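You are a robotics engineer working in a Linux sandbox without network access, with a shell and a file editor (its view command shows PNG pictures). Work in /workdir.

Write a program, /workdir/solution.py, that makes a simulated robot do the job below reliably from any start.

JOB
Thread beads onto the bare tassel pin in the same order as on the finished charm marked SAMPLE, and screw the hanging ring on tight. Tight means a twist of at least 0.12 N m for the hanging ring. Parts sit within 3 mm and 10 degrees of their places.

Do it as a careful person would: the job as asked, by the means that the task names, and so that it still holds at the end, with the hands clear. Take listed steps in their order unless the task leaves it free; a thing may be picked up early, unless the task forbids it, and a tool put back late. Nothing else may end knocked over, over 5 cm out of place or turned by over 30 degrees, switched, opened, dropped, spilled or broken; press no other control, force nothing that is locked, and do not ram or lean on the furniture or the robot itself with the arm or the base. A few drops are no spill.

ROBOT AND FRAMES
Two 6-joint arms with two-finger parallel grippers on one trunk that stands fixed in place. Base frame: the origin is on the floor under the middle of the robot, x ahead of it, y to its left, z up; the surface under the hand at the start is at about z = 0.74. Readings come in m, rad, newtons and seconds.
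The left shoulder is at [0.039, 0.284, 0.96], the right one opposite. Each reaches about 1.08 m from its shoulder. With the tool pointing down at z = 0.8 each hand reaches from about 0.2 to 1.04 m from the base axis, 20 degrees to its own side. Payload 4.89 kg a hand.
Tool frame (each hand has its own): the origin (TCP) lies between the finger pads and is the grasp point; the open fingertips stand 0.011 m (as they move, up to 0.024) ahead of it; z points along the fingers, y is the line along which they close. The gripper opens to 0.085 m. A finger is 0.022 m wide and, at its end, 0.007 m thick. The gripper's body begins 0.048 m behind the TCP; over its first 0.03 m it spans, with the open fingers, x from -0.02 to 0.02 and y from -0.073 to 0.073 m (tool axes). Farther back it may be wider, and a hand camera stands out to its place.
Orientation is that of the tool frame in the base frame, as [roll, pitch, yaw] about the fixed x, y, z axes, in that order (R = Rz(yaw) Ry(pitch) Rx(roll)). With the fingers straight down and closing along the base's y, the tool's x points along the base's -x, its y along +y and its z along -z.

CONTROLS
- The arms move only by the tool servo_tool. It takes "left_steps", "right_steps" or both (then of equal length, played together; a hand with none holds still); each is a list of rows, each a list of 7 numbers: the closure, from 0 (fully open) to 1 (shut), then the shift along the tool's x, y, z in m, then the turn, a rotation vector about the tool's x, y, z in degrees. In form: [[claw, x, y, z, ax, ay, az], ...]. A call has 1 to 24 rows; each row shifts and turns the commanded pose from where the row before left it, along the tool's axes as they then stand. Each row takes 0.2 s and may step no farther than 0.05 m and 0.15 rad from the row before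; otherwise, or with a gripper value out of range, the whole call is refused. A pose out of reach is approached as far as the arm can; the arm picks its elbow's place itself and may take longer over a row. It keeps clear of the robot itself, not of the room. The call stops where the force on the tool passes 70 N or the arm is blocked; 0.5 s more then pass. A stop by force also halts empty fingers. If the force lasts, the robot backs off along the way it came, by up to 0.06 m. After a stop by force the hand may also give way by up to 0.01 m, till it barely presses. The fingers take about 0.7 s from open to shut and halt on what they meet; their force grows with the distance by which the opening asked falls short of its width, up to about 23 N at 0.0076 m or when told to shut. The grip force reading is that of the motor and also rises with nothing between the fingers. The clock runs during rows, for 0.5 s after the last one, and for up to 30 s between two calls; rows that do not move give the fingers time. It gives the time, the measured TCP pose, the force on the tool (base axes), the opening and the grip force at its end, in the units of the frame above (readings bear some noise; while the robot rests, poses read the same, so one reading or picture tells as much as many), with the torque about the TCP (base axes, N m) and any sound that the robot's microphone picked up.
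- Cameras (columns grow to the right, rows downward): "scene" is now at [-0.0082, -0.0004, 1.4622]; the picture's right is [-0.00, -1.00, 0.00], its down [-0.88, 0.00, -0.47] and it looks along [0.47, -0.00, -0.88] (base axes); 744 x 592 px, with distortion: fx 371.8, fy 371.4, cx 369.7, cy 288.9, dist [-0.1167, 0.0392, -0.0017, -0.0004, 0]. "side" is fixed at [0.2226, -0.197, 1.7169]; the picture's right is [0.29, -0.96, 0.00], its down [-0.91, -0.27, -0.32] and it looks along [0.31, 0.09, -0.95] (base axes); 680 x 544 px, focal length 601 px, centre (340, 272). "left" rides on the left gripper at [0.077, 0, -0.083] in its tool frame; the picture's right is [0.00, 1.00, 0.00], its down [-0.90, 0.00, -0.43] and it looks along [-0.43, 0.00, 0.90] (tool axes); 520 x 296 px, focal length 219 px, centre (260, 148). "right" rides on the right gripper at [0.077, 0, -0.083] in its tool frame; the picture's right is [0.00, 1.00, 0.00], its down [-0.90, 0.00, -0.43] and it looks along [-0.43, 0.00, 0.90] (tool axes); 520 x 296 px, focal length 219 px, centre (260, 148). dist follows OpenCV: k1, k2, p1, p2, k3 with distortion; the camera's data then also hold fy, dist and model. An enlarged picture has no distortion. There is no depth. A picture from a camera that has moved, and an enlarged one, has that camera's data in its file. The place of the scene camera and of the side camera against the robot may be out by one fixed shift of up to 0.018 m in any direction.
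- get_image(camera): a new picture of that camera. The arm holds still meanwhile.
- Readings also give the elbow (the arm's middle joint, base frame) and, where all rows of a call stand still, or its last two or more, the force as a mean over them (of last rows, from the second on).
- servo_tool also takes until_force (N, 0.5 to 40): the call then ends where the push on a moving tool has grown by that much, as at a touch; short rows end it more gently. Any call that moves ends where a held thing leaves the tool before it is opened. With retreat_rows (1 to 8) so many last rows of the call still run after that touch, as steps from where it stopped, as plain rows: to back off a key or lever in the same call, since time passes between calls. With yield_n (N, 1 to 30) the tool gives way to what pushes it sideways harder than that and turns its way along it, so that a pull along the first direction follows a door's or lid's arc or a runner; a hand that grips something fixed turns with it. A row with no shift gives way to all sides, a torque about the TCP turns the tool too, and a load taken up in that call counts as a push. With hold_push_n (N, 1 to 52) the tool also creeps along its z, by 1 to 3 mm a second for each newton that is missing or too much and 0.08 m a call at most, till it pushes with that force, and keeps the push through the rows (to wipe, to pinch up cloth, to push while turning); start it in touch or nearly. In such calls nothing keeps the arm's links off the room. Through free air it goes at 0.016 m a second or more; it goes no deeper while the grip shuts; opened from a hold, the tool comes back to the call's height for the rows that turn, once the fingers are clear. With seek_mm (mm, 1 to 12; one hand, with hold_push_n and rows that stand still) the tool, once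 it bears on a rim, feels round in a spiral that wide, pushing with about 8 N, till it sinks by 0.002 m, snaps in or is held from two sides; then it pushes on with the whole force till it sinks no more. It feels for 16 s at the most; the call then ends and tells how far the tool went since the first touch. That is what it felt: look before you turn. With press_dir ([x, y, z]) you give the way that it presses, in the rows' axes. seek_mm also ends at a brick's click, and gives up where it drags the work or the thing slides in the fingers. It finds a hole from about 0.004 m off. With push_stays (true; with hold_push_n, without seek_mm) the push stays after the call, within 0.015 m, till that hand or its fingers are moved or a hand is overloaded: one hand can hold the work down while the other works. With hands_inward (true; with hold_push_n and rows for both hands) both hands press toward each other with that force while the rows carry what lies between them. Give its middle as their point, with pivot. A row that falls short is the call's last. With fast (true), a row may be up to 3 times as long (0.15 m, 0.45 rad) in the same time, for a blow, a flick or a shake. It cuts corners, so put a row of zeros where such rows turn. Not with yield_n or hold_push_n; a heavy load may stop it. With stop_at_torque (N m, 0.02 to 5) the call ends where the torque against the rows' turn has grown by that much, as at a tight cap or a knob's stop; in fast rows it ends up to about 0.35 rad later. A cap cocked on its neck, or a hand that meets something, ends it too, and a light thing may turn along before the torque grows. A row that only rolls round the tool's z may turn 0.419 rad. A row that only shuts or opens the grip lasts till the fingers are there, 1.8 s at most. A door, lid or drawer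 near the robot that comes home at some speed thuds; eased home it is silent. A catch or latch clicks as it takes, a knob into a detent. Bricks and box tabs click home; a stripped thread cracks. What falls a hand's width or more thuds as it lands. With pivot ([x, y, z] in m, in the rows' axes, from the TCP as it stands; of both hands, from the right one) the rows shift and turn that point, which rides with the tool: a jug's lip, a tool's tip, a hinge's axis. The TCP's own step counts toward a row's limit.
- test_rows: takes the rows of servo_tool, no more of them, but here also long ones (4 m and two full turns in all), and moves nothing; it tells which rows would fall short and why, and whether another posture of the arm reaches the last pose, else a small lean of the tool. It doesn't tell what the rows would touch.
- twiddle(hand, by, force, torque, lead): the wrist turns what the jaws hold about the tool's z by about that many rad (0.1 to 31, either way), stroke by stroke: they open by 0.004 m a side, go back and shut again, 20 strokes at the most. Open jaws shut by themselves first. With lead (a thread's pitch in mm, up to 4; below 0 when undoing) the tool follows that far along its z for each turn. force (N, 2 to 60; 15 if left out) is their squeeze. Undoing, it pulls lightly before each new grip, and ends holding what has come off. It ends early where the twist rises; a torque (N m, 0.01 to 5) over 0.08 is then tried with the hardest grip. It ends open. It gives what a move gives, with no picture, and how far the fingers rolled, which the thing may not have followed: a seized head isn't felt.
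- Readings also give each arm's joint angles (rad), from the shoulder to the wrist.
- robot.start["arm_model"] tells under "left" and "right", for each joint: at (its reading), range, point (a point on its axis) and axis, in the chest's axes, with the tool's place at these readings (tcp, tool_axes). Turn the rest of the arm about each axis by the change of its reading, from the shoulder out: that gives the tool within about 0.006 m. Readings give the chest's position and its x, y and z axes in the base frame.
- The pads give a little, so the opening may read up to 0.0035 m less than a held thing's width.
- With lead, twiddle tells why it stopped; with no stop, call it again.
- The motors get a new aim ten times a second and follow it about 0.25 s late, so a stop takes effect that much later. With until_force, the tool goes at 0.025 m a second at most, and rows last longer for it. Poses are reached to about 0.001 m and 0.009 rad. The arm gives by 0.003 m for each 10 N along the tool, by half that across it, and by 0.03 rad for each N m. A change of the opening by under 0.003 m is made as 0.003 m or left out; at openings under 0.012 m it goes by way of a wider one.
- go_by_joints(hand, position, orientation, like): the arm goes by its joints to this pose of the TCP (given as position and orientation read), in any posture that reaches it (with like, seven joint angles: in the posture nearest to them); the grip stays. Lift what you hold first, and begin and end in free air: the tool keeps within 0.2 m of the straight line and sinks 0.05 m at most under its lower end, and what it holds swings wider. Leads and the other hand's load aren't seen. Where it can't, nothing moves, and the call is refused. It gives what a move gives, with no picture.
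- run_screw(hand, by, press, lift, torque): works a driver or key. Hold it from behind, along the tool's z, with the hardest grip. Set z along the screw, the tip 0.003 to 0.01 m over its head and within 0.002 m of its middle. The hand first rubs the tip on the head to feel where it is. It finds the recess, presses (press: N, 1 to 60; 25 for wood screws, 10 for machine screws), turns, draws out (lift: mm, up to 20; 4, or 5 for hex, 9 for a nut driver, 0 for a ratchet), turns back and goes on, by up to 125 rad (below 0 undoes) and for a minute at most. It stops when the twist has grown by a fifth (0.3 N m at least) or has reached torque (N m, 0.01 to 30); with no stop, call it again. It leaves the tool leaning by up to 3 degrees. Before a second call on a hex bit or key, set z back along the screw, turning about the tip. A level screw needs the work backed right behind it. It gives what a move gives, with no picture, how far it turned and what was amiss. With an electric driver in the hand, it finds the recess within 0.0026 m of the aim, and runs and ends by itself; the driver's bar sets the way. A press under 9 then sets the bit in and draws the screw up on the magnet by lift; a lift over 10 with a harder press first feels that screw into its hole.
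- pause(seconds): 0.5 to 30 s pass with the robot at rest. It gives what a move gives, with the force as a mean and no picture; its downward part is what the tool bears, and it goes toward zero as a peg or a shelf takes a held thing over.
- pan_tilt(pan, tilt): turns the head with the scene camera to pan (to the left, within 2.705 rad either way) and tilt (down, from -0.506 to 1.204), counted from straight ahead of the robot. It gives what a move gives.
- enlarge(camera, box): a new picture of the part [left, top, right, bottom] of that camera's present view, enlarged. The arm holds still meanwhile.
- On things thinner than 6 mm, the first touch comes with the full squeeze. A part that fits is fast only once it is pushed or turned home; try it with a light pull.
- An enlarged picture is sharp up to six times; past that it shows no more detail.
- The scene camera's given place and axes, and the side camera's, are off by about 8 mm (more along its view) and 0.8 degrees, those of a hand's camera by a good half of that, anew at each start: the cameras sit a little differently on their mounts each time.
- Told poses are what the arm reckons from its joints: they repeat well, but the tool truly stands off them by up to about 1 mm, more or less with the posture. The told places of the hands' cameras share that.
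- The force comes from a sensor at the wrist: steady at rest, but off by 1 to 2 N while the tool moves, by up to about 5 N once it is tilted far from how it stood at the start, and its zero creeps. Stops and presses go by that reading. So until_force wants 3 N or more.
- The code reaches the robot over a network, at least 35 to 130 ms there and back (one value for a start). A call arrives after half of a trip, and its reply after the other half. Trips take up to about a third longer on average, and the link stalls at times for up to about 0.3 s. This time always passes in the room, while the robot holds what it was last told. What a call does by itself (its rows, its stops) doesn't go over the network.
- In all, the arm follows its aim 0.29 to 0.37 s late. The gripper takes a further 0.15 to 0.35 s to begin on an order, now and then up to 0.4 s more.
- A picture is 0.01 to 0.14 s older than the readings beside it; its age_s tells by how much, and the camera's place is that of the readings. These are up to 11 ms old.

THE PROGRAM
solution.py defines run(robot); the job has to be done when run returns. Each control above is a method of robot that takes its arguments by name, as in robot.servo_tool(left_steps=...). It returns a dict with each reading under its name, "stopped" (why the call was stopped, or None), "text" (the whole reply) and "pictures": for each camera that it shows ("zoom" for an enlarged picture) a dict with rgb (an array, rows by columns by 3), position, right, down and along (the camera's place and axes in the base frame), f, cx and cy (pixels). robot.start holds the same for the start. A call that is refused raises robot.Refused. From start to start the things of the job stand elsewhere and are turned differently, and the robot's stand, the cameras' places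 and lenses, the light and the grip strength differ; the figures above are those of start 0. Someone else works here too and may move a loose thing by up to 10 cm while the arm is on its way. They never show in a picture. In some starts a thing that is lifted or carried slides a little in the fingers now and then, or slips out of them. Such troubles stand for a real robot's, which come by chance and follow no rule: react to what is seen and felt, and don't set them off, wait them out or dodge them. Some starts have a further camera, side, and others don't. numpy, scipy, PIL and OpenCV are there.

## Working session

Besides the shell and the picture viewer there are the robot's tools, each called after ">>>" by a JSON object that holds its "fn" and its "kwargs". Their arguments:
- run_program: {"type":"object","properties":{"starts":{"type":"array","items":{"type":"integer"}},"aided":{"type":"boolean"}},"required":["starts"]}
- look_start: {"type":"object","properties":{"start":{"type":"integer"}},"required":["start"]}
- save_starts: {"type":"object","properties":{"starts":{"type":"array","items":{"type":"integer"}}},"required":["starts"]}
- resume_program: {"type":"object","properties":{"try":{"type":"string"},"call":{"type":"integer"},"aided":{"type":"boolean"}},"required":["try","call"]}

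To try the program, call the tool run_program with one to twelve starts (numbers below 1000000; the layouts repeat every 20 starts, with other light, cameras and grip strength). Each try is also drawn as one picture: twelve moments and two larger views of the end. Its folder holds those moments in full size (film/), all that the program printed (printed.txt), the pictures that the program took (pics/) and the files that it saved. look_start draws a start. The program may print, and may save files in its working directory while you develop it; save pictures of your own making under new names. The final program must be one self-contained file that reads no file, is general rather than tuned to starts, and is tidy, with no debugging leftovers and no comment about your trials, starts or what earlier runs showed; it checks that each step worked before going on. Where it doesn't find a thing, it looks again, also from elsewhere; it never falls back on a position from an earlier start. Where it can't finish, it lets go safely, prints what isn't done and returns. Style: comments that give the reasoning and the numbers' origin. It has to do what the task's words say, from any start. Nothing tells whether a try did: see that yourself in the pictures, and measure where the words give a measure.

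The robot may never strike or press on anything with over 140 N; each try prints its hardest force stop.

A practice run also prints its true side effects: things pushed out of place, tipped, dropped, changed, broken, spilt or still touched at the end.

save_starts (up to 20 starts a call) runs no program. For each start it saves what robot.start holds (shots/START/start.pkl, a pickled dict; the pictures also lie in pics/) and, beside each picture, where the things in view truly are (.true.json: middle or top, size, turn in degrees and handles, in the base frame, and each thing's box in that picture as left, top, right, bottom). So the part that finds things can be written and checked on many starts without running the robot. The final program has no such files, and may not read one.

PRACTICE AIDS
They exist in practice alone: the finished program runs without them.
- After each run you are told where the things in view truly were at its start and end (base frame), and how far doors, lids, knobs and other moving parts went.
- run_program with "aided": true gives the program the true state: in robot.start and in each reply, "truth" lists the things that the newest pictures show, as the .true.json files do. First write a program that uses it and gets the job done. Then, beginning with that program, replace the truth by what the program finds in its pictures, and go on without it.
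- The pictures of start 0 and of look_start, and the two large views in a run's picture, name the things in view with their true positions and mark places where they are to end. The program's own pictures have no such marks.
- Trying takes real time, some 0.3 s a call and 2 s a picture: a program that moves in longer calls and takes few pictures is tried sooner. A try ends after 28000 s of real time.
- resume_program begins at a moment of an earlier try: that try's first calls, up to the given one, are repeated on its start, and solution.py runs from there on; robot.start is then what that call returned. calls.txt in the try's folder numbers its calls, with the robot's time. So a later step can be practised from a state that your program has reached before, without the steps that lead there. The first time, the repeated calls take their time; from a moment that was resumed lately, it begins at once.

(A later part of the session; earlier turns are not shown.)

View /workdir/dev/v.png

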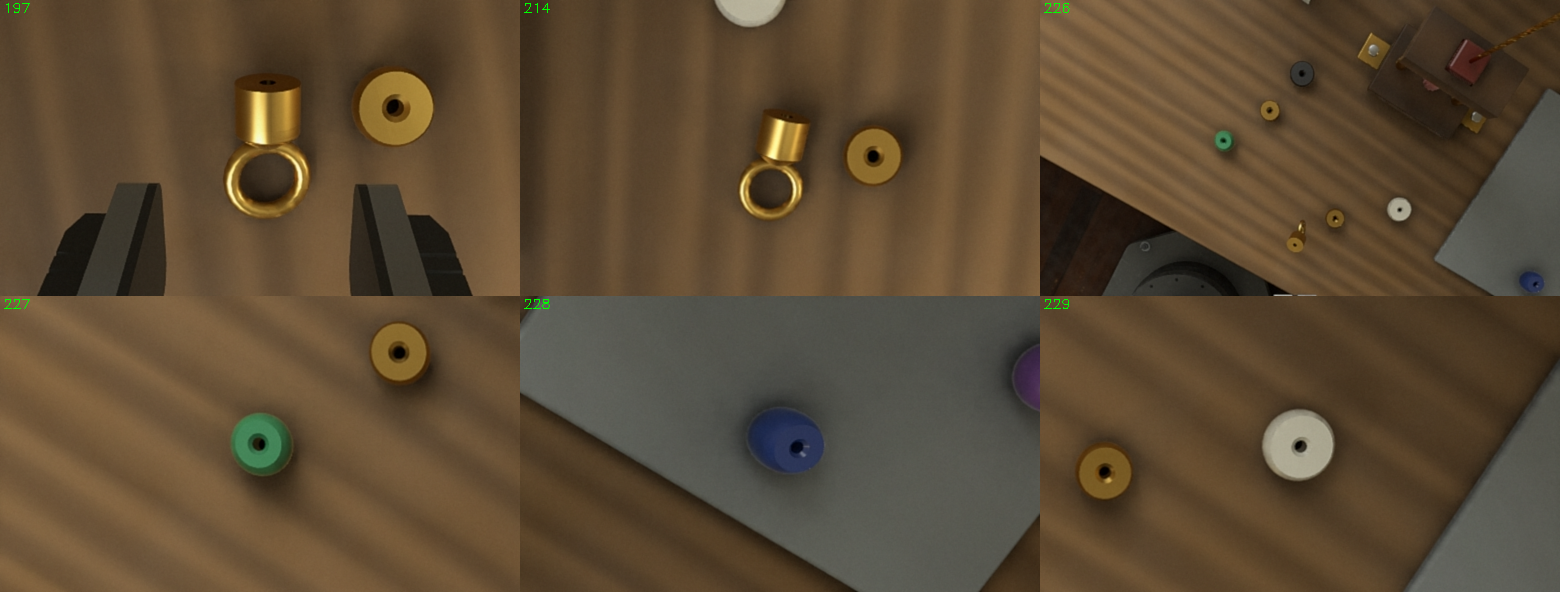

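```bash
cd /workdir; ls dev dev/parts; wc -l dev/parts/*
```

```text
dev:
__pycache__
build.py
common.py
core.py
data.py
drill.py
ed.py
exp_ring.py
fault.py
lib.py
ov.py
parts
parts_016
parts_020
parts_ctx6
rec.py
scenes0.png
scenes1.png
scenes2.png
scenes3.png
scenes4.png
see.py
sets.py
sh.py
show.py
solution_016.py
t1.py
t2.py
t3.py
t_acc.py
t_cal.py
t_case.py
t_col.py
t_drop.py
t_held.py
t_id.py
t_pad.py
t_plan.py
t_prof.py
t_push.py
t_read.py
t_ring.py
t_spot.py
t_st.py
t_stack.py
t_stand.py
t_stand2.py
t_th.py
t_tint.py
t_tint2.py
t_tip.py
t_why.py
trace.py
v.png
v2.png
vis0.py

dev/parts:
00_head.py
10_geometry.py
20_pictures.py
25_parts.py
30_arm.py
40_desk.py
45_find.py
50_scene.py
60_grips.py
70_job.py
   25 dev/parts/00_head.py
   91 dev/parts/10_geometry.py
  187 dev/parts/20_pictures.py
  110 dev/parts/25_parts.py
  290 dev/parts/30_arm.py
   30 dev/parts/40_desk.py
  265 dev/parts/45_find.py
  219 dev/parts/50_scene.py
  129 dev/parts/60_grips.py
  452 dev/parts/70_job.py
 1798 total
```

```bash
cd /workdir; cat dev/parts/00* dev/parts/10* dev/parts/20*
```

```text
"""Thread the beads onto the tassel pin in the sample's order and screw the hanging ring on."""
import copy
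from collections import Counter
from dataclasses import dataclass, replace
from functools import cached_property, partial
from itertools import islice

import cv2
import numpy as np
from scipy.spatial.transform import Rotation, Slerp

X, Y, Z = np.eye(3)
MM, DEG = 0.001, np.pi / 180

DESK = 0.74         # height of the desk, as stated
OPEN = 0.0852       # the gap that the fully open fingers read
MARGIN = 0.025      # room kept on free moves: model errors of 5 mm plus cut corners


class Trouble(Exception):
    """A step did not work."""


class Hopeless(Trouble):
    """Trying again would not help."""


# ---------------------------------------------------------------- geometry

def turn(vector):
    """Rotation matrices for rotation vectors."""
    return Rotation.from_rotvec(vector).as_matrix()


def angle(R):
    """How far rotation matrices turn."""
    return np.arccos(np.clip((np.trace(R, axis1=-2, axis2=-1) - 1) / 2, -1, 1))


def length(v):
    return np.linalg.norm(v, axis=-1)


def unit(v):
    return v / np.maximum(length(v), 1e-12)[..., None]


def dot(a, b):
    return (a * b).sum(-1)


def heading(yaw):
    """Level unit vectors."""
    return np.stack([np.cos(yaw), np.sin(yaw), np.zeros_like(yaw)], -1)


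def bearing(v):
    """The yaw of a vector."""
    return np.arctan2(v[..., 1], v[..., 0])


def swing(a, b):
    """The least rotation that takes the direction a to b."""
    return turn(unit(np.cross(a, b)) * np.arccos(np.clip(dot(a, b), -1, 1))[..., None])


def grid(*axes):
    """Every combination of the given values, one flat array for each axis."""
    return [values.ravel() for values in np.meshgrid(*axes, indexing="ij")]


def line(start, goal):
    """Poses along a straight move, close enough together to check for collisions."""
    (p, R), (q, S) = start, goal
    spin = Rotation.from_matrix(R.T @ S).as_rotvec()
    share = np.linspace(0, 1, 2 + int(max(length(q - p) / 0.008, length(spin) / 0.04)))[:, None]
    return p + share * (q - p), R @ turn(share * spin)


def join(*parts):
    """Chain paths, outlines or sets of balls, which all are pairs of arrays."""
    return np.concatenate([a for a, _ in parts]), np.concatenate([b for _, b in parts])


class Block:
    """An obstacle: a box with rounded edges. Without width it is a rod or a ball."""

    def __init__(self, origin, axes, low, high, radius=0.0):
        low, high = np.asarray(low, float), np.asarray(high, float)
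        self.centre, self.axes = origin + axes @ (low + high) / 2, axes
        self.half, self.radius = (high - low) / 2, radius

    @classmethod
    def rod(cls, a, b, radius):
        along = unit(b - a)
        return cls(a, swing(Z, along), (0, 0, 0), (0, 0, length(b - a)), radius)

    def distance(self, points):
        outside = np.maximum(np.abs((points - self.centre) @ self.axes) - self.half, 0)
        return np.sqrt(np.einsum("...i,...i", outside, outside)) - self.radius


def nearest(blocks, points):
    """The distance of each point from the nearest block."""
    least = np.full(points.shape[:-1], np.inf)
    for block in blocks:
        least = np.minimum(least, block.distance(points))
    return least


def in_sight(blocks, eyes, points):
    """Whether no block stands between an eye and a point; either may be many."""
    reach = np.arange(0.012, 0.42, 0.008)[:, None]  # nothing on the desk is higher than 0.27 m
    span = (eyes - points)[..., None, :]
    probes = points[..., None, :] + unit(span) * np.minimum(reach, length(span)[..., None])
    return nearest(blocks, probes).min(-1) > 0.004


# ---------------------------------------------------------------- pictures

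def pick(image, uv):
    """An image's values at any array of pixel places."""
    flat = np.asarray(uv, np.float32).reshape(-1, 2)
    sheet = np.resize(flat, (len(flat) // 1024 + 1, 1024, 2))  # remap wants a 2-D map
    values = cv2.remap(image, sheet, None, cv2.INTER_LINEAR, borderMode=cv2.BORDER_REPLICATE)
    return values.reshape(sheet.size // 2, -1)[:len(flat)].reshape(np.shape(uv)[:-1] + image.shape[2:])


def tint(rgb):
    """Colours as log ratios red/green and blue/green, which light and shade leave alone, and
    a log lightness that counts for less."""
    log = np.log(np.asarray(rgb, np.float32) + 4)
    return np.stack([log[..., 0] - log[..., 1], log[..., 2] - log[..., 1], 0.4 * log.mean(-1)], -1)


class View:
    """A picture with the pinhole camera that took it: its eye, and axes right, down, along."""

    def __init__(self, picture, eye, axes):
        self.rgb, self.f = picture["rgb"], picture["f"]
        self.centre = np.array([picture["cx"], picture["cy"]]) - 0.5
        self.eye, self.axes = eye, axes

    def within(self, p, R):
        """The same view, told in the frame of a pose."""
        view = copy.copy(self)
        view.eye, view.axes = (self.eye - p) @ R, R.T @ self.axes
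        return view

    def project(self, points):
        seen = (points - self.eye) @ self.axes
        return seen[..., :2] / np.maximum(seen[..., 2:], 1e-3) * self.f + self.centre

    def ray(self, uv):
        xy = (uv - self.centre) / self.f
        return np.concatenate([xy, np.ones_like(xy[..., :1])], -1) @ self.axes.T

    def at_height(self, uv, z):
        """Where pixels' rays meet a level plane."""
        ray = self.ray(uv)
        return self.eye + ray * (z - self.eye[2]) / ray[..., 2:]

    def inside(self, uv, border=2):
        return ((uv > border) & (uv < np.array(self.rgb.shape[1::-1]) - 1 - border)).all(-1)

    @cached_property
    def edges(self):
        """The colour gradient's tensor (xx - yy, 2 xy, xx + yy), scaled so that 1 stands well
        above the picture's grain. The root evens out light and dark parts."""
        image = cv2.GaussianBlur(np.sqrt(self.rgb.astype(np.float32) + 8), (0, 0), 1.0)
        gx, gy = cv2.Sobel(image, cv2.CV_32F, 1, 0), cv2.Sobel(image, cv2.CV_32F, 0, 1)
        xx, xy, yy = dot(gx, gx), dot(gx, gy), dot(gy, gy)
        return np.dstack([xx - yy, 2 * xy, xx + yy]) / (6 * np.median(xx + yy) + 1e-6)

    def across(self, uv, normal):
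        """The strength of edges that lie across a normal, and that of all edges there."""
        edge, (nu, nv) = pick(self.edges, uv), np.moveaxis(normal, -1, 0)
        return edge[..., 0] * (nu * nu - nv * nv) + edge[..., 1] * 2 * nu * nv, edge[..., 2]

    def agreement(self, uv, normal):
        """1 on a clear edge that runs as expected, 0 on none, -1 on one that crosses it."""
        strength, total = self.across(uv, normal)
        return strength / (total + 1)

    def draw(self, points, tangents):
        """The pixels of points on edges, and the edges' normals there."""
        uv = self.project(points)
        return uv, unit(self.project(points + 1e-4 * tangents) - uv)[..., ::-1] * (-1, 1)

    def trace(self, outline, t, R):
        """The points of a body's outline that are in the picture, their pixels and normals.
        An outline gives points and tangents in the body's frame for an eye in that frame."""
        points, tangents = outline((self.eye - t) @ R)
        points = t + points @ R.T
        uv, normal = self.draw(points, tangents @ R.T)
        keep = self.inside(uv)
        return points[keep], uv[keep], normal[keep]


def matches(views, outline, t, R, shifts):
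    """How well a body's outline agrees with the edges in the views, up to 1, for each shift."""
    scores = []
    for view in views:
        points, _, normal = view.trace(outline, t, R)
        scores.append(view.agreement(view.project(points + shifts[:, None]), normal))
    scores = np.concatenate(scores, 1)
    return scores.sum(1) / max(scores.shape[1], 20)


def match(views, outline, t, R):
    return matches(views, outline, t, R, np.zeros((1, 3)))[0]


def search(views, outline, t, R, shifts):
    """The place that matches best among many near t."""
    return t + shifts[matches(views, outline, t, R, shifts).argmax()]


def lattice(step, *spans):
    """Shifts on a grid, out to the given vectors and their opposites."""
    counts = [np.linspace(-1, 1, 2 * int(np.ceil(length(span) / step)) + 1) for span in spans]
    return np.stack(grid(*counts), -1) @ np.array(spans)


def fit(views, outline, t0, R0, slack, reaches=(6, 4, 3, 2, 1.5, 1.5)):
    """Draw a body's outline onto the edges of the views, and give its pose and its match.

    Each outline point looks along its normal for an edge, within ever fewer pixels, and a
    robust least-squares step moves the body. slack says how far it may plausibly be off:
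    three shifts and three turns, along and about the axes of the views' frame."""
    change, prior = np.zeros(6), 1 / np.square(slack)
    for reach in reaches:
        t, R = t0 + change[:3], turn(change[3:]) @ R0
        slopes, misses, weights = [], [], []
        for view in views:
            points, uv, normal = view.trace(outline, t, R)
            if len(uv) == 0:
                continue
            offset = np.arange(-reach - 0.5, reach + 0.51, 0.5)
            strength, _ = view.across(uv[:, None] + offset[:, None] * normal[:, None], normal[:, None])
            strength = np.log1p(np.maximum(strength, 0))
            left, middle, right = strength[:, :-2], strength[:, 1:-1], strength[:, 2:]
            worth = (((middle >= left) & (middle > right)) * np.minimum(middle, 2.5)
                     * np.exp(-0.5 * (offset[1:-1] / reach) ** 2))
            best = np.arange(len(uv)), worth.argmax(1)
            bend = np.minimum(left[best] - 2 * middle[best] + right[best], -1e-6)
            misses.append(offset[1:-1][best[1]] + np.clip((left - right)[best] / bend / 4, -0.25, 0.25))
            weights.append(np.minimum(worth[best], 1))
            seen = (points - view.eye) @ view.axes
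            slope = np.c_[normal, -dot(normal, seen[:, :2]) / seen[:, 2]] @ view.axes.T * view.f / seen[:, 2:]
            slopes.append(np.c_[slope, np.cross(points - t, slope)])
        if not slopes:
            break
        slope, miss, weight = map(np.concatenate, (slopes, misses, weights))
        step = np.zeros(6)
        for _ in range(4):
            # The 4 allows for neighbouring points erring together.
            heavy = slope.T * weight / (1 + (3 * (miss - slope @ step) / reach) ** 2) / 4
            step = np.linalg.solve(heavy @ slope + np.diag(prior), heavy @ miss - prior * change)
        change += step
    t, R = t0 + change[:3], turn(change[3:]) @ R0
    return t, R, match(views, outline, t, R)


def segments(pairs, step):
    """Points and tangents along straight edges."""
    parts = []
    for a, b in np.asarray(pairs, float):
        count = max(2, int(length(b - a) / step))
        parts.append((a + np.outer((np.arange(count) + 0.5) / count, b - a), np.tile(unit(b - a), (count, 1))))
    return join(*parts)


def circle(radius, height, count):
    around = np.arange(count) * 2 * np.pi / count
    return radius * heading(around) + height * Z, heading(around + np.pi / 2)


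def box_edges(low, high, eye):
    """The edges of a box that can be seen from an eye."""
    ends, pairs = np.array([low, high], float), []
    for k, a, b in zip(*grid(range(3), (0, 1), (0, 1))):
        i, j = (k + 1) % 3, (k + 2) % 3
        if (eye[i] - ends[a, i]) * (2 * a - 1) > 0 or (eye[j] - ends[b, j]) * (2 * b - 1) > 0:
            edge = ends.copy()
            edge[:, i], edge[:, j] = ends[a, i], ends[b, j]
            pairs.append(edge)
    return pairs


def silhouette(cloud, eye, count):
    """Points and tangents round a convex cloud as an eye sees it."""
    look = unit(cloud.mean(0) - eye)
    frame = swing(Z, look)
    seen = (cloud - eye) @ frame
    flat = seen[:, :2] / seen[:, 2:]
    hull = cv2.convexHull((flat * 1e3).astype(np.float32), returnPoints=False).ravel()
    hull = np.r_[hull, hull[0]]
    way = np.r_[0, np.cumsum(length(np.diff(flat[hull], axis=0)))]
    marks = (np.arange(count) + 0.5) * way[-1] / count
    k = np.searchsorted(way, marks) - 1
    run = cloud[hull[k + 1]] - cloud[hull[k]]
    return cloud[hull[k]] + run * ((marks - way[k]) / np.diff(way)[k])[:, None], unit(run)
```

```bash
cd /workdir; cat dev/parts/25* dev/parts/30* dev/parts/40*
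```

```text
# ---------------------------------------------------------------- beads and ring

@dataclass(frozen=True)
class Kind:
    """A kind of bead: a barrel about z with two flat faces, its middle at the origin."""
    name: str
    width: float
    height: float
    face: float     # width of the flat faces
    colour: tuple   # its tint, with the lightness counted from that of the ground

    @property
    def round(self):
        return self is not RING and self.height > 0.7 * self.width

    @cached_property
    def cloud(self):
        """Points on the surface; its profile is a circular arc."""
        bulge, half = (self.width - self.face) / 2 + 1e-6, self.height / 2
        arc = (half ** 2 + bulge ** 2) / (2 * bulge)
        return np.vstack([circle(self.width / 2 - arc + np.sqrt(arc ** 2 - z ** 2), z, 40)[0]
                          for z in np.linspace(-half, half, 9)])

    def unlike(self, tints):
        """How far tints lie from this kind's, in units of the spread between lamps and cameras.
        The strength of a colour and its lightness vary more than its hue."""
        hue = np.array([*self.colour[:2], 0])
        axes = np.array([unit(hue), np.cross(Z, unit(hue)), Z])
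        return length((tints - self.colour) @ axes.T / (0.15 + 0.25 * length(hue), 0.14 + 0.04 * length(hue), 0.2))

    def rims(self, side):
        """The rim of the top (+1) or bottom (-1) face, and that of the hole in it."""
        return join(circle(self.face / 2, side * self.height / 2, 20), circle(MOUTH / 2, side * self.height / 2, 14))

    def outline(self, eye):
        """The silhouette, and the rims of a face that looks toward the eye."""
        shown = abs(eye[2]) - self.height / 2 > 0.2 * length(eye)
        return join(silhouette(self.cloud, eye, 48), *[self.rims(np.sign(eye[2]))] * bool(shown))


class Ring(Kind):
    """The hanging ring: a cap, which is its barrel, under a loop in the x-z plane."""
    LOOP, WIRE, RISE = 8.6 * MM, 1.9 * MM, 17.7 * MM    # the loop's radii; its middle over the cap's
    SPAN = 2 * (LOOP + WIRE)

    @cached_property
    def wire(self):
        """Points along the middle of the wire, and its tangents."""
        points, tangents = (part[:, [0, 2, 1]] for part in circle(self.LOOP, 0, 32))
        return points + self.RISE * Z, tangents

    @cached_property
    def loop(self):
        """Points on the loop's outer side."""
        rims = [circle(self.LOOP + self.WIRE * np.cos(a), self.WIRE * np.sin(a), 48)[0] for a in np.linspace(-1.6, 1.6, 9)]
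        return np.vstack(rims)[:, [0, 2, 1]] + self.RISE * Z

    def outline(self, eye):
        """The cap's silhouette and nearer rim and the loop's outer and inner edge, less what is hidden."""
        middle, tangents = self.wire
        edge = self.WIRE * unit(np.cross(tangents, eye - middle))
        inward = dot(edge, self.RISE * Z - middle) / (self.WIRE * self.LOOP)
        inner = np.abs(inward) > 0.25   # seen edge-on, the loop shows no opening
        points, tangents = join(silhouette(self.cloud, eye, 32), silhouette(self.loop, eye, 48),
                                circle(self.width / 2, np.sign(eye[2]) * self.height / 2, 20),
                                ((middle + edge * np.sign(inward)[:, None])[inner], tangents[inner]))
        balls, radii = join((middle, np.full(len(middle), self.WIRE)), ([np.zeros(3)], [self.width / 2]))
        sight, toward = unit(eye - points)[:, None], balls - points[:, None]
        hidden = ((dot(toward, sight) > radii) & (length(np.cross(toward, sight)) < 0.85 * radii)).any(1)
        return points[~hidden], tangents[~hidden]


MOUTH = 6.6 * MM    # a bead's hole is 4 mm wide and opens out to this
# Sizes in mm and tints, as measured in close pictures.
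KINDS = [Kind(name, width * MM, height * MM, face * MM, colour) for name, width, height, face, colour in [
    ("gold spacer", 19, 9, 16.7, (0.37, -0.93, -0.18)),
    ("red barrel", 21, 18, 16.2, (1.12, -0.33, -0.26)),
    ("long amber", 27, 30, 18.2, (0.64, -1.15, -0.1)),
    ("black disc", 23, 9, 20.3, (0.09, -0.1, -0.28)),
    ("rose quartz", 24, 20, 13.6, (0.37, -0.09, 0.07)),
    ("white disc", 23, 9, 20.3, (0.04, -0.1, 0.21)),
    ("green jade", 19, 14, 14.1, (-0.55, -0.38, -0.14)),
    ("blue barrel", 21, 18, 16.2, (-0.19, 0.52, -0.21)),
    ("purple amethyst", 24, 20, 13.6, (0.41, 0.53, -0.15))]]
RING = Ring("hanging ring", 15 * MM, 12 * MM, 15 * MM, (0.4, -0.98, -0.23))


@dataclass(eq=False)
class Thing:
    """A bead or the ring, with its pose."""
    kind: Kind
    t: np.ndarray
    R: np.ndarray

    def balls(self):
        kind = self.kind
        if kind is RING:
            points, radii = np.outer((0, kind.RISE), Z), np.array([kind.width, kind.SPAN]) / 2
        else:
            points, radii = np.outer((-1, 1), Z) * max(kind.height - kind.face, 0) / 2, np.full(2, kind.width / 2)
        return self.t + points @ self.R.T, radii

    @property
    def middle(self):
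        return self.balls()[0].mean(0)

    def blocks(self):
        return [Block.rod(point, point, radius) for point, radius in zip(*self.balls())]


# ---------------------------------------------------------------- the arms

# The hand camera as stated: its eye, and its axes right, down and along, in the tool frame.
CAMERA = np.array([0.077, 0, -0.083]), turn(-25.5 * DEG * Y) @ turn(90 * DEG * Z)
# The fingers fill the lower part of its picture, so it is aimed by a ray 13.5 degrees higher.
GAZE = turn(-12 * DEG * Y) @ Z


def fingertip(gap):
    """How far the fingertips stand ahead of the TCP. The fingers swing on 57.5 mm links,
    which gives the stated 11 mm when open and 24 mm when shut."""
    return np.sqrt(0.0575 ** 2 - (gap / 2 - 0.0057) ** 2) - 0.033


def balls(rods):
    """Balls that fill rods, each given as (end, end, radius) in mm."""
    filled = []
    for a, b, radius in rods:
        count = 1 + int(np.ceil(length(np.subtract(b, a)) / max(1.2 * radius, 4)))
        filled.append((np.linspace(a, b, count) * MM, np.full(count, radius * MM)))
    return join(*filled)


def hand_shape(gap):
    """The gripper with its camera as balls in the tool frame. The sizes are the stated ones,
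    filled out from pictures of one hand taken by the other."""
    inner, tip = gap / 2 / MM, fingertip(gap) / MM
    finger = [((-11, y, tip), (11, y, tip), 0) for y in (inner, inner + 7.5)]
    finger += [((x, inner + 4, tip - 4), (x, inner + 4, tip - 36), 4) for x in (-7, 7)]
    finger += [((0, inner + 8, tip - 15), (0, inner + 8, tip - 35), 7),
               ((0, inner + 22, tip - 46), (0, 58, -68), 13)]
    finger += [((x, inner + 14, tip - 50), (x, 22, -55), 7) for x in (-13, 13)]
    body = [((x, -32, -58), (x, 32, -58), 10) for x in (-10, 10)]
    body += [((0, -24, -82), (0, 24, -82), 24), ((0, 0, -118), (0, 0, -160), 42),
             ((-43, 0, -102), (-43, 0, -102), 28),      # the box behind the palm
             ((82, 0, -100), (45, 0, -118), 22)]        # the camera and its bracket
    points, radii = balls(finger)
    body = [(a, b, radius + 4) for a, b, radius in body]    # the body is known less well
    return join((points, radii), (points * (1, -1, 1), radii), balls(body))


def leanings():
    """Orientations of a tool that points down or leans by up to 60 degrees, turned every way."""
    around = np.arange(0, 360, 30) * DEG
    tilt, yaw, spin = grid(np.arange(0, 61, 12) * DEG, around, around)
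    R = turn(tilt[:, None] * heading(yaw)) @ turn((spin + tilt)[:, None] * Z) @ turn(np.pi * Y)
    return R[(tilt > 0) | (yaw == 0)]


class Arm:
    """One arm: its kinematics, its way through the room, and its moves.

    A posture is (swing, lift, elbow, pitch, bend, roll): the six joints, except that the
    pitch of the wrist is counted from the level and the bend from the arm's plane."""

    # Link lengths and offsets, from arm_model.
    UPPER, FORE, SIDE, WRIST, TOOL = 0.425, 0.392, 0.134, 0.100, 0.242
    # Joint ranges, narrowed to keep off the stretched and the folded elbow and the flat wrist.
    LOW = np.array([-2.0, -1.2, 0.22, -1.2, -1.15, -3.0])
    HIGH = np.array([2.0, 1.9, 2.62, 1.65, 1.15, 3.0])

    def __init__(self, robot, name):
        self.robot, self.name = robot, name
        self.inward = 1 if name == "right" else -1
        self.shoulder = np.array([0.06, -0.42 * self.inward, 0.96])
        self.opening = OPEN     # what the fingers were last told
        self.held = None        # the thing between them, in the tool frame
        self.grip = None        # how that thing was taken
        self.mount = CAMERA     # the camera's eye and axes in the tool frame
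        self.note(robot.start)

    def note(self, reply):
        self.p = np.array(reply[self.name + "_position"])
        self.R = Rotation.from_euler("xyz", reply[self.name + "_orientation"]).as_matrix()
        self.gap = reply[self.name + "_finger_gap"]
        self.force = np.array(reply[self.name + "_contact_force"])
        self.torque = np.array(reply[self.name + "_torque"])

    @property
    def pose(self):
        return self.p, self.R

    def posture(self, p, R):
        """Inverse kinematics, elbow up as at the start. NaN where the pose is out of reach."""
        x, z = R[..., 0], R[..., 2]
        centre = p - self.TOOL * z - self.shoulder
        with np.errstate(invalid="ignore"):
            yaw = bearing(centre) - self.inward * np.arcsin(self.SIDE / length(centre[..., :2]))
            out, side = heading(yaw), heading(yaw + np.pi / 2)
            ahead = unit(np.cross(z, side))
            wrist = centre - self.WRIST * ahead
            far, high = dot(wrist, out), wrist[..., 2]
            elbow = np.arccos((far ** 2 + high ** 2 - self.UPPER ** 2 - self.FORE ** 2)
                              / (2 * self.UPPER * self.FORE))
            lift = np.arctan2(far, high) - np.arctan2(self.FORE * np.sin(elbow),
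                                                      self.UPPER + self.FORE * np.cos(elbow))
            return np.stack([yaw, lift, elbow, np.arctan2(ahead[..., 2], dot(ahead, out)),
                             np.arcsin(dot(z, side)),
                             np.arctan2(dot(np.cross(x, ahead), z), -dot(x, ahead))], -1)

    def skeleton(self, q):
        """Forward kinematics: the TCP's pose, and the links as rods (end, end, radius)."""
        out, side = heading(q[..., 0]), heading(q[..., 0] + np.pi / 2)
        lift, elbow, pitch, bend, roll = (q[..., i, None] for i in range(1, 6))
        joint = self.shoulder + self.UPPER * (np.sin(lift) * out + np.cos(lift) * Z)
        wrist = joint + self.FORE * (np.sin(lift + elbow) * out + np.cos(lift + elbow) * Z)
        ahead = np.cos(pitch) * out + np.sin(pitch) * Z
        z = np.cos(bend) * np.cross(side, ahead) + np.sin(bend) * side
        x = np.sin(roll) * np.cross(ahead, z) - np.cos(roll) * ahead
        offset = self.inward * self.SIDE * side
        centre = wrist + offset + self.WRIST * ahead
        links = [(self.shoulder + offset, joint + offset, 0.065), (joint + offset, joint, 0.065),
                 (joint, wrist, 0.043), (wrist - 0.15 * offset, wrist + offset, 0.043),
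                 (wrist + offset, centre, 0.043), (centre - 0.02 * z, centre + 0.07 * z, 0.045)]
        return centre + self.TOOL * z, np.stack([x, np.cross(z, x), z], -1), links

    def blocks(self, q=None):
        """This arm as an obstacle to the other: in a posture, or else as it stands."""
        p, R, links = self.skeleton(self.posture(*self.pose) if q is None else q)
        return [Block.rod(*link) for link in links] + [
            Block(p, R, (-0.06, -0.075, -0.17), (0.095, 0.075, 0.025))]

    def room(self, blocks, p, R, gap=None, load=None, spare=0.04):
        """For each pose, the least distance of the arm, the hand and a load from the blocks. It is
        -1 where the arm folds too near to itself, or has less than spare rad left in a joint."""
        q = self.posture(p, R)
        able = ((q > self.LOW + spare) & (q < self.HIGH - spare)).all(-1)
        room = np.full(able.shape, -1.0)
        if not able.any():
            return room
        p, R, links = self.skeleton(q[able])
        points, radii = hand_shape(self.gap if gap is None else gap)
        if load:
            points, radii = join((points, radii), load.balls())
        hand = p[:, None] + points @ R.swapaxes(1, 2)
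        share = np.linspace(0, 1, 13)[:, None]
        limbs = np.concatenate([a[:, None] + share * (b - a)[:, None] for a, b, _ in links], 1)
        thick = np.repeat([radius for _, _, radius in links], len(share))
        least = (nearest(blocks, np.concatenate([hand, limbs], 1)) - np.r_[radii, thick]).min(1)
        # The controller stops the hand about 5 cm short of the arm's own long links.
        bulk, own = radii > 0.015, slice(0, 3 * len(share))
        fold = length(hand[:, bulk, None] - limbs[:, None, own]) - radii[bulk, None] - thick[own]
        room[able] = np.where(fold.min((1, 2)) > 0.034 + spare / 10, least, -1)
        return room

    def travel(self, p, R):
        """How far the joints have to turn from here to each pose; the small ones count less."""
        change = self.posture(p, R) - self.posture(*self.pose)
        return length(change * (1, 1, 1, 0.5, 0.5, 0.3))

    def raised(self, p, R, height):
        """The pose lifted to a height, and drawn toward the shoulder if reach demands it."""
        inward = unit((self.shoulder - p) * (1, 1, 0))
        for pull in np.arange(0, 0.3, 0.02):
            top = np.array([p[0], p[1], max(p[2], height)]) + pull * inward
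            if self.posture(top, R)[2] > self.LOW[2] + 0.02:
                break
        return top, R

    def paths(self, goal):
        """Ways to a pose: up, across by the joints and down, first ever higher, then with the
        three big joints bowed out to either side."""
        bows = np.stack(grid(*[(0, -0.4, 0.4)] * 3, *[[0]] * 3), -1)
        for bow in bows[np.argsort(length(bows), kind="stable")]:
            for height in (0, DESK + 0.35) if bow.any() else (0, *DESK + np.arange(0.1, 0.66, 0.05)):
                up, down = self.raised(*self.pose, height), self.raised(*goal, height)
                a, b = self.posture(*up), self.posture(*down)
                if not np.isnan(a + b).any():
                    share = np.linspace(0, 1, 2 + int((length(b - a) + 2 * length(bow)) / 0.015))[:, None]
                    across = self.skeleton(a + share * (b - a) + np.sin(np.pi * share) * bow)[:2]
                    yield join(line(self.pose, up), across, line(down, goal))

    def route(self, blocks, goal):
        """The first path to a pose that keeps MARGIN off everything, except close to ends that are
        themselves tighter. Failing that, the roomiest serves if it keeps 1 cm; else there is None."""
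        room = partial(self.room, blocks, load=self.held, spare=0)
        ends = np.clip(room(*map(np.array, zip(self.pose, goal))), -0.02, MARGIN)
        best, least = None, np.inf
        for p, R in self.paths(goal) if ends[1] > 0 else ():
            free, need = room(p, R), (ends - 2 * MM + 0.15 * length((p[:, None] - p[[0, -1]])[..., :2])).min(1)
            lack = (np.minimum(need, MARGIN) - free).max()
            if lack < 0:
                return p, R
            if lack < least and free.min() > min(need.min(), 0.01):
                best, least = (p, R), lack
        return best

    @staticmethod
    def waypoints(path, step, spin):
        """A path thinned to evenly spaced poses at most about step and spin apart."""
        p, R = path
        effort = np.maximum(length(np.diff(p, axis=0)) / step, angle(R[:-1].swapaxes(1, 2) @ R[1:]) / spin)
        total = np.r_[0, np.cumsum(effort + 1e-9)]
        marks = np.linspace(0, total[-1], 1 + int(np.ceil(total[-1])))[1:]
        places = np.stack([np.interp(marks, total, axis) for axis in p.T], 1)
        return list(zip(places, Slerp(total, Rotation.from_matrix(R))(marks).as_matrix()))

    def rows(self, poses):
        """The rows that lead from the present pose through these."""
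        rows = []
        for (p, R), (q, S) in zip([self.pose] + poses, poses):
            spin = Rotation.from_matrix(R.T @ S).as_rotvec(degrees=True)
            rows.append(np.r_[1 - self.opening / OPEN, (q - p) @ R, spin].tolist())
        return rows

    def able(self, path):
        """The robot's own word on whether the arm can follow a path."""
        p, R = path
        keep = np.linspace(0, len(p) - 1, 21).round().astype(int)[1:]
        reply = self.robot.test_rows(**{self.name + "_steps": self.rows(list(zip(p[keep], R[keep])))})
        return self.name + " hand would fall short" not in reply

    def play(self, rows, **options):
        """Run rows. Tells whether a touch or a twist that was asked for ended them."""
        reply = self.robot.servo_tool(**{self.name + "_steps": rows}, **options)
        self.note(reply)
        why = reply["stopped"] or ""
        if why and "asked" not in why:
            raise Trouble(f"the {self.name} arm was stopped: {why}")
        return bool(why)

    def follow(self, path, step=0.04, spin=0.13, **options):
        """Go along a path, step and spin a row. Tells whether a touch ended the move."""
        poses = self.waypoints(path, step, spin)
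        for first in range(0, len(poses), 24):
            part = poses[first:first + 24]
            if self.play(self.rows(part), **options):
                return True
            if length(self.p - part[-1][0]) > 0.006:
                raise Trouble(f"the {self.name} arm fell short")
        return False

    def straight(self, p, R=None, **options):
        return self.follow(line(self.pose, (p, self.R if R is None else R)), **options)

    def fingers(self, opening):
        """Open or shut, and wait until the fingers are there."""
        if abs(self.gap - opening) > 1.5 * MM:
            self.opening = opening
            self.play(self.rows([self.pose]))

    def view(self, point, zoom):
        """A new picture, enlarged round a point."""
        eye, axes = self.p + self.R @ self.mount[0], self.R @ self.mount[1]
        told = self.robot.start["pictures"][self.name]
        whole = np.array(told["rgb"].shape[1::-1])
        size = np.floor(whole / zoom)
        corner = np.clip(View(told, eye, axes).project(point) - size / 2, 0, whole - size).round()
        reply = self.robot.enlarge(camera=self.name, box=np.r_[corner, corner + size].astype(int).tolist())
        return View(reply["pictures"]["zoom"], eye, axes)

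    def close_up(self, point):
        """A picture that spans about 7 cm from top to bottom at a point."""
        return self.view(point, np.clip(length(self.p + self.R @ self.mount[0] - point) / 0.05, 1, 6))

    def sees(self, points):
        """Whether points in the tool frame are in the camera's field, clear of the hand and its load."""
        inner, tip = self.gap / 2, fingertip(self.gap)
        parts = [((-0.02, -0.075, -0.1), (0.02, 0.075, -0.02))]
        parts += [((-0.011, y, -0.02), (0.011, y + 0.015, tip)) for y in (inner, -inner - 0.015)]
        blocks = [Block(np.zeros(3), np.eye(3), *part) for part in parts] + (self.held.blocks() if self.held else [])
        view = View(self.robot.start["pictures"][self.name], *self.mount)
        return view.inside(view.project(points), 10) & in_sight(blocks, view.eye, points)

    def calibrate(self):
        """Find how the camera truly sits, from where it sees the open finger pads. The stated
        mount is off by several mm, more than a bead's hole allows. Tells whether that worked."""
        def views(zoom, *aims):
            return [self.view(self.p + self.R @ aim, zoom).within(self.p, self.R) for aim in aims]

        self.mount, t, R = CAMERA, np.zeros(3), np.eye(3)
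        pads = [(0.011, side * OPEN / 2, 0) for side in (-1, 1)]
        for seen, step, spans in ((views(1, np.zeros(3)), 1.5, (12, 12, 21)), (views(2.5, *pads), 0.4, (2, 2, 4))):
            t = search(seen, pad_outline, t, R, lattice(step * MM, *(CAMERA[1] * spans * MM).T))
            t, R, score = fit(seen, pad_outline, t, R, [0.01] * 6, (3, 2, 2, 1.5))
        if score > 0.65:    # a right fit matches 0.85 or better
            self.mount = R.T @ (CAMERA[0] - t), R.T @ CAMERA[1]
        return score > 0.65

    def vantages(self, blocks, target, distance, toward):
        """Poses that aim the camera at a point from a distance. The cost grows with the way there
        and with the angle to the direction toward. Gives (cost, arm, pose, eye) for each."""
        R = leanings() @ swing(GAZE, Z)
        eye = target - distance * R @ GAZE
        p = eye - R @ self.mount[0]
        good = self.room(blocks, p, R, load=self.held) > MARGIN
        cost = 3 * length(R @ GAZE + unit(toward)) + self.travel(p, R)
        return [(cost[i], self, (p[i], R[i]), eye[i]) for i in np.flatnonzero(good)]


# ---------------------------------------------------------------- the workplace

# A stand's boxes in mm, from its middle on the desk with x toward the back wall: base, top
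# plate and the tassel's red head. These are fitted to close pictures.
STAND = np.array([[(-31.5, -44.5, 0), (31.5, 44.5, 12)], [(-19, -40, 88), (19, 40, 105)],
                  [(-11, -11, 105), (11, 11, 111.5)]]) * MM
TABS = np.array([(-12, -67, 0), (12, 67, 1.5)]) * MM    # the brass strip that screws it down
SCREWS = np.array([(-4, -61, 0), (4, 61, 4)]) * MM      # the heads of its screws
POSTS = np.array([(-10, -36, 0), (10, 36, 88)]) * MM    # two posts with the tassel between
LABEL = np.array([(-56, -42, 0), (-31, 42, 28)]) * MM   # the card SAMPLE
BOARD = np.array([(-95, -95, 0), (95, 95, 6)]) * MM     # the grey bead board
FOOT, TIP = 0.1115, 0.237                               # where the bare pin begins and ends

# The room round the pin's stand, in m and in its frame, measured in the scene pictures:
# back wall, right wall, window sill, window frame, the stationery, and the poster.
ROOM = np.array([[(0.26, -2, 0.045), (1, 2, 2)], [(-2, -1, 0.045), (1, -0.52, 2)],
                 [(0.205, 0.05, 0.14), (1, 2, 0.2)], [(0.225, 0.07, 0.2), (1, 2, 2)],
                 [(-0.24, 0.335, 0), (1, 2, 0.05)], [(0.1, 0.48, 0), (1, 2, 0.32)]])
FREE = np.array([(-0.24, -0.52), (0.26, 0.335)])        # the desk's free top, where things lie

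DESK_TOP = Block(DESK * Z, np.eye(3), (-3, -3, -1), (3, 3, 0))
# The robot's own platform and the pole of its head.
TRUNK = [Block(np.zeros(3), np.eye(3), (-0.14, -0.57, 0), (0.17, 0.57, 0.80), 0.01),
         Block.rod(np.array([-0.04, 0, 0.8]), np.array([-0.04, 0, 1.5]), 0.09)]


def stand_blocks(t, R):
    return [Block(t, R, low, high, 1 * MM) for low, high in (*STAND, POSTS)]
```

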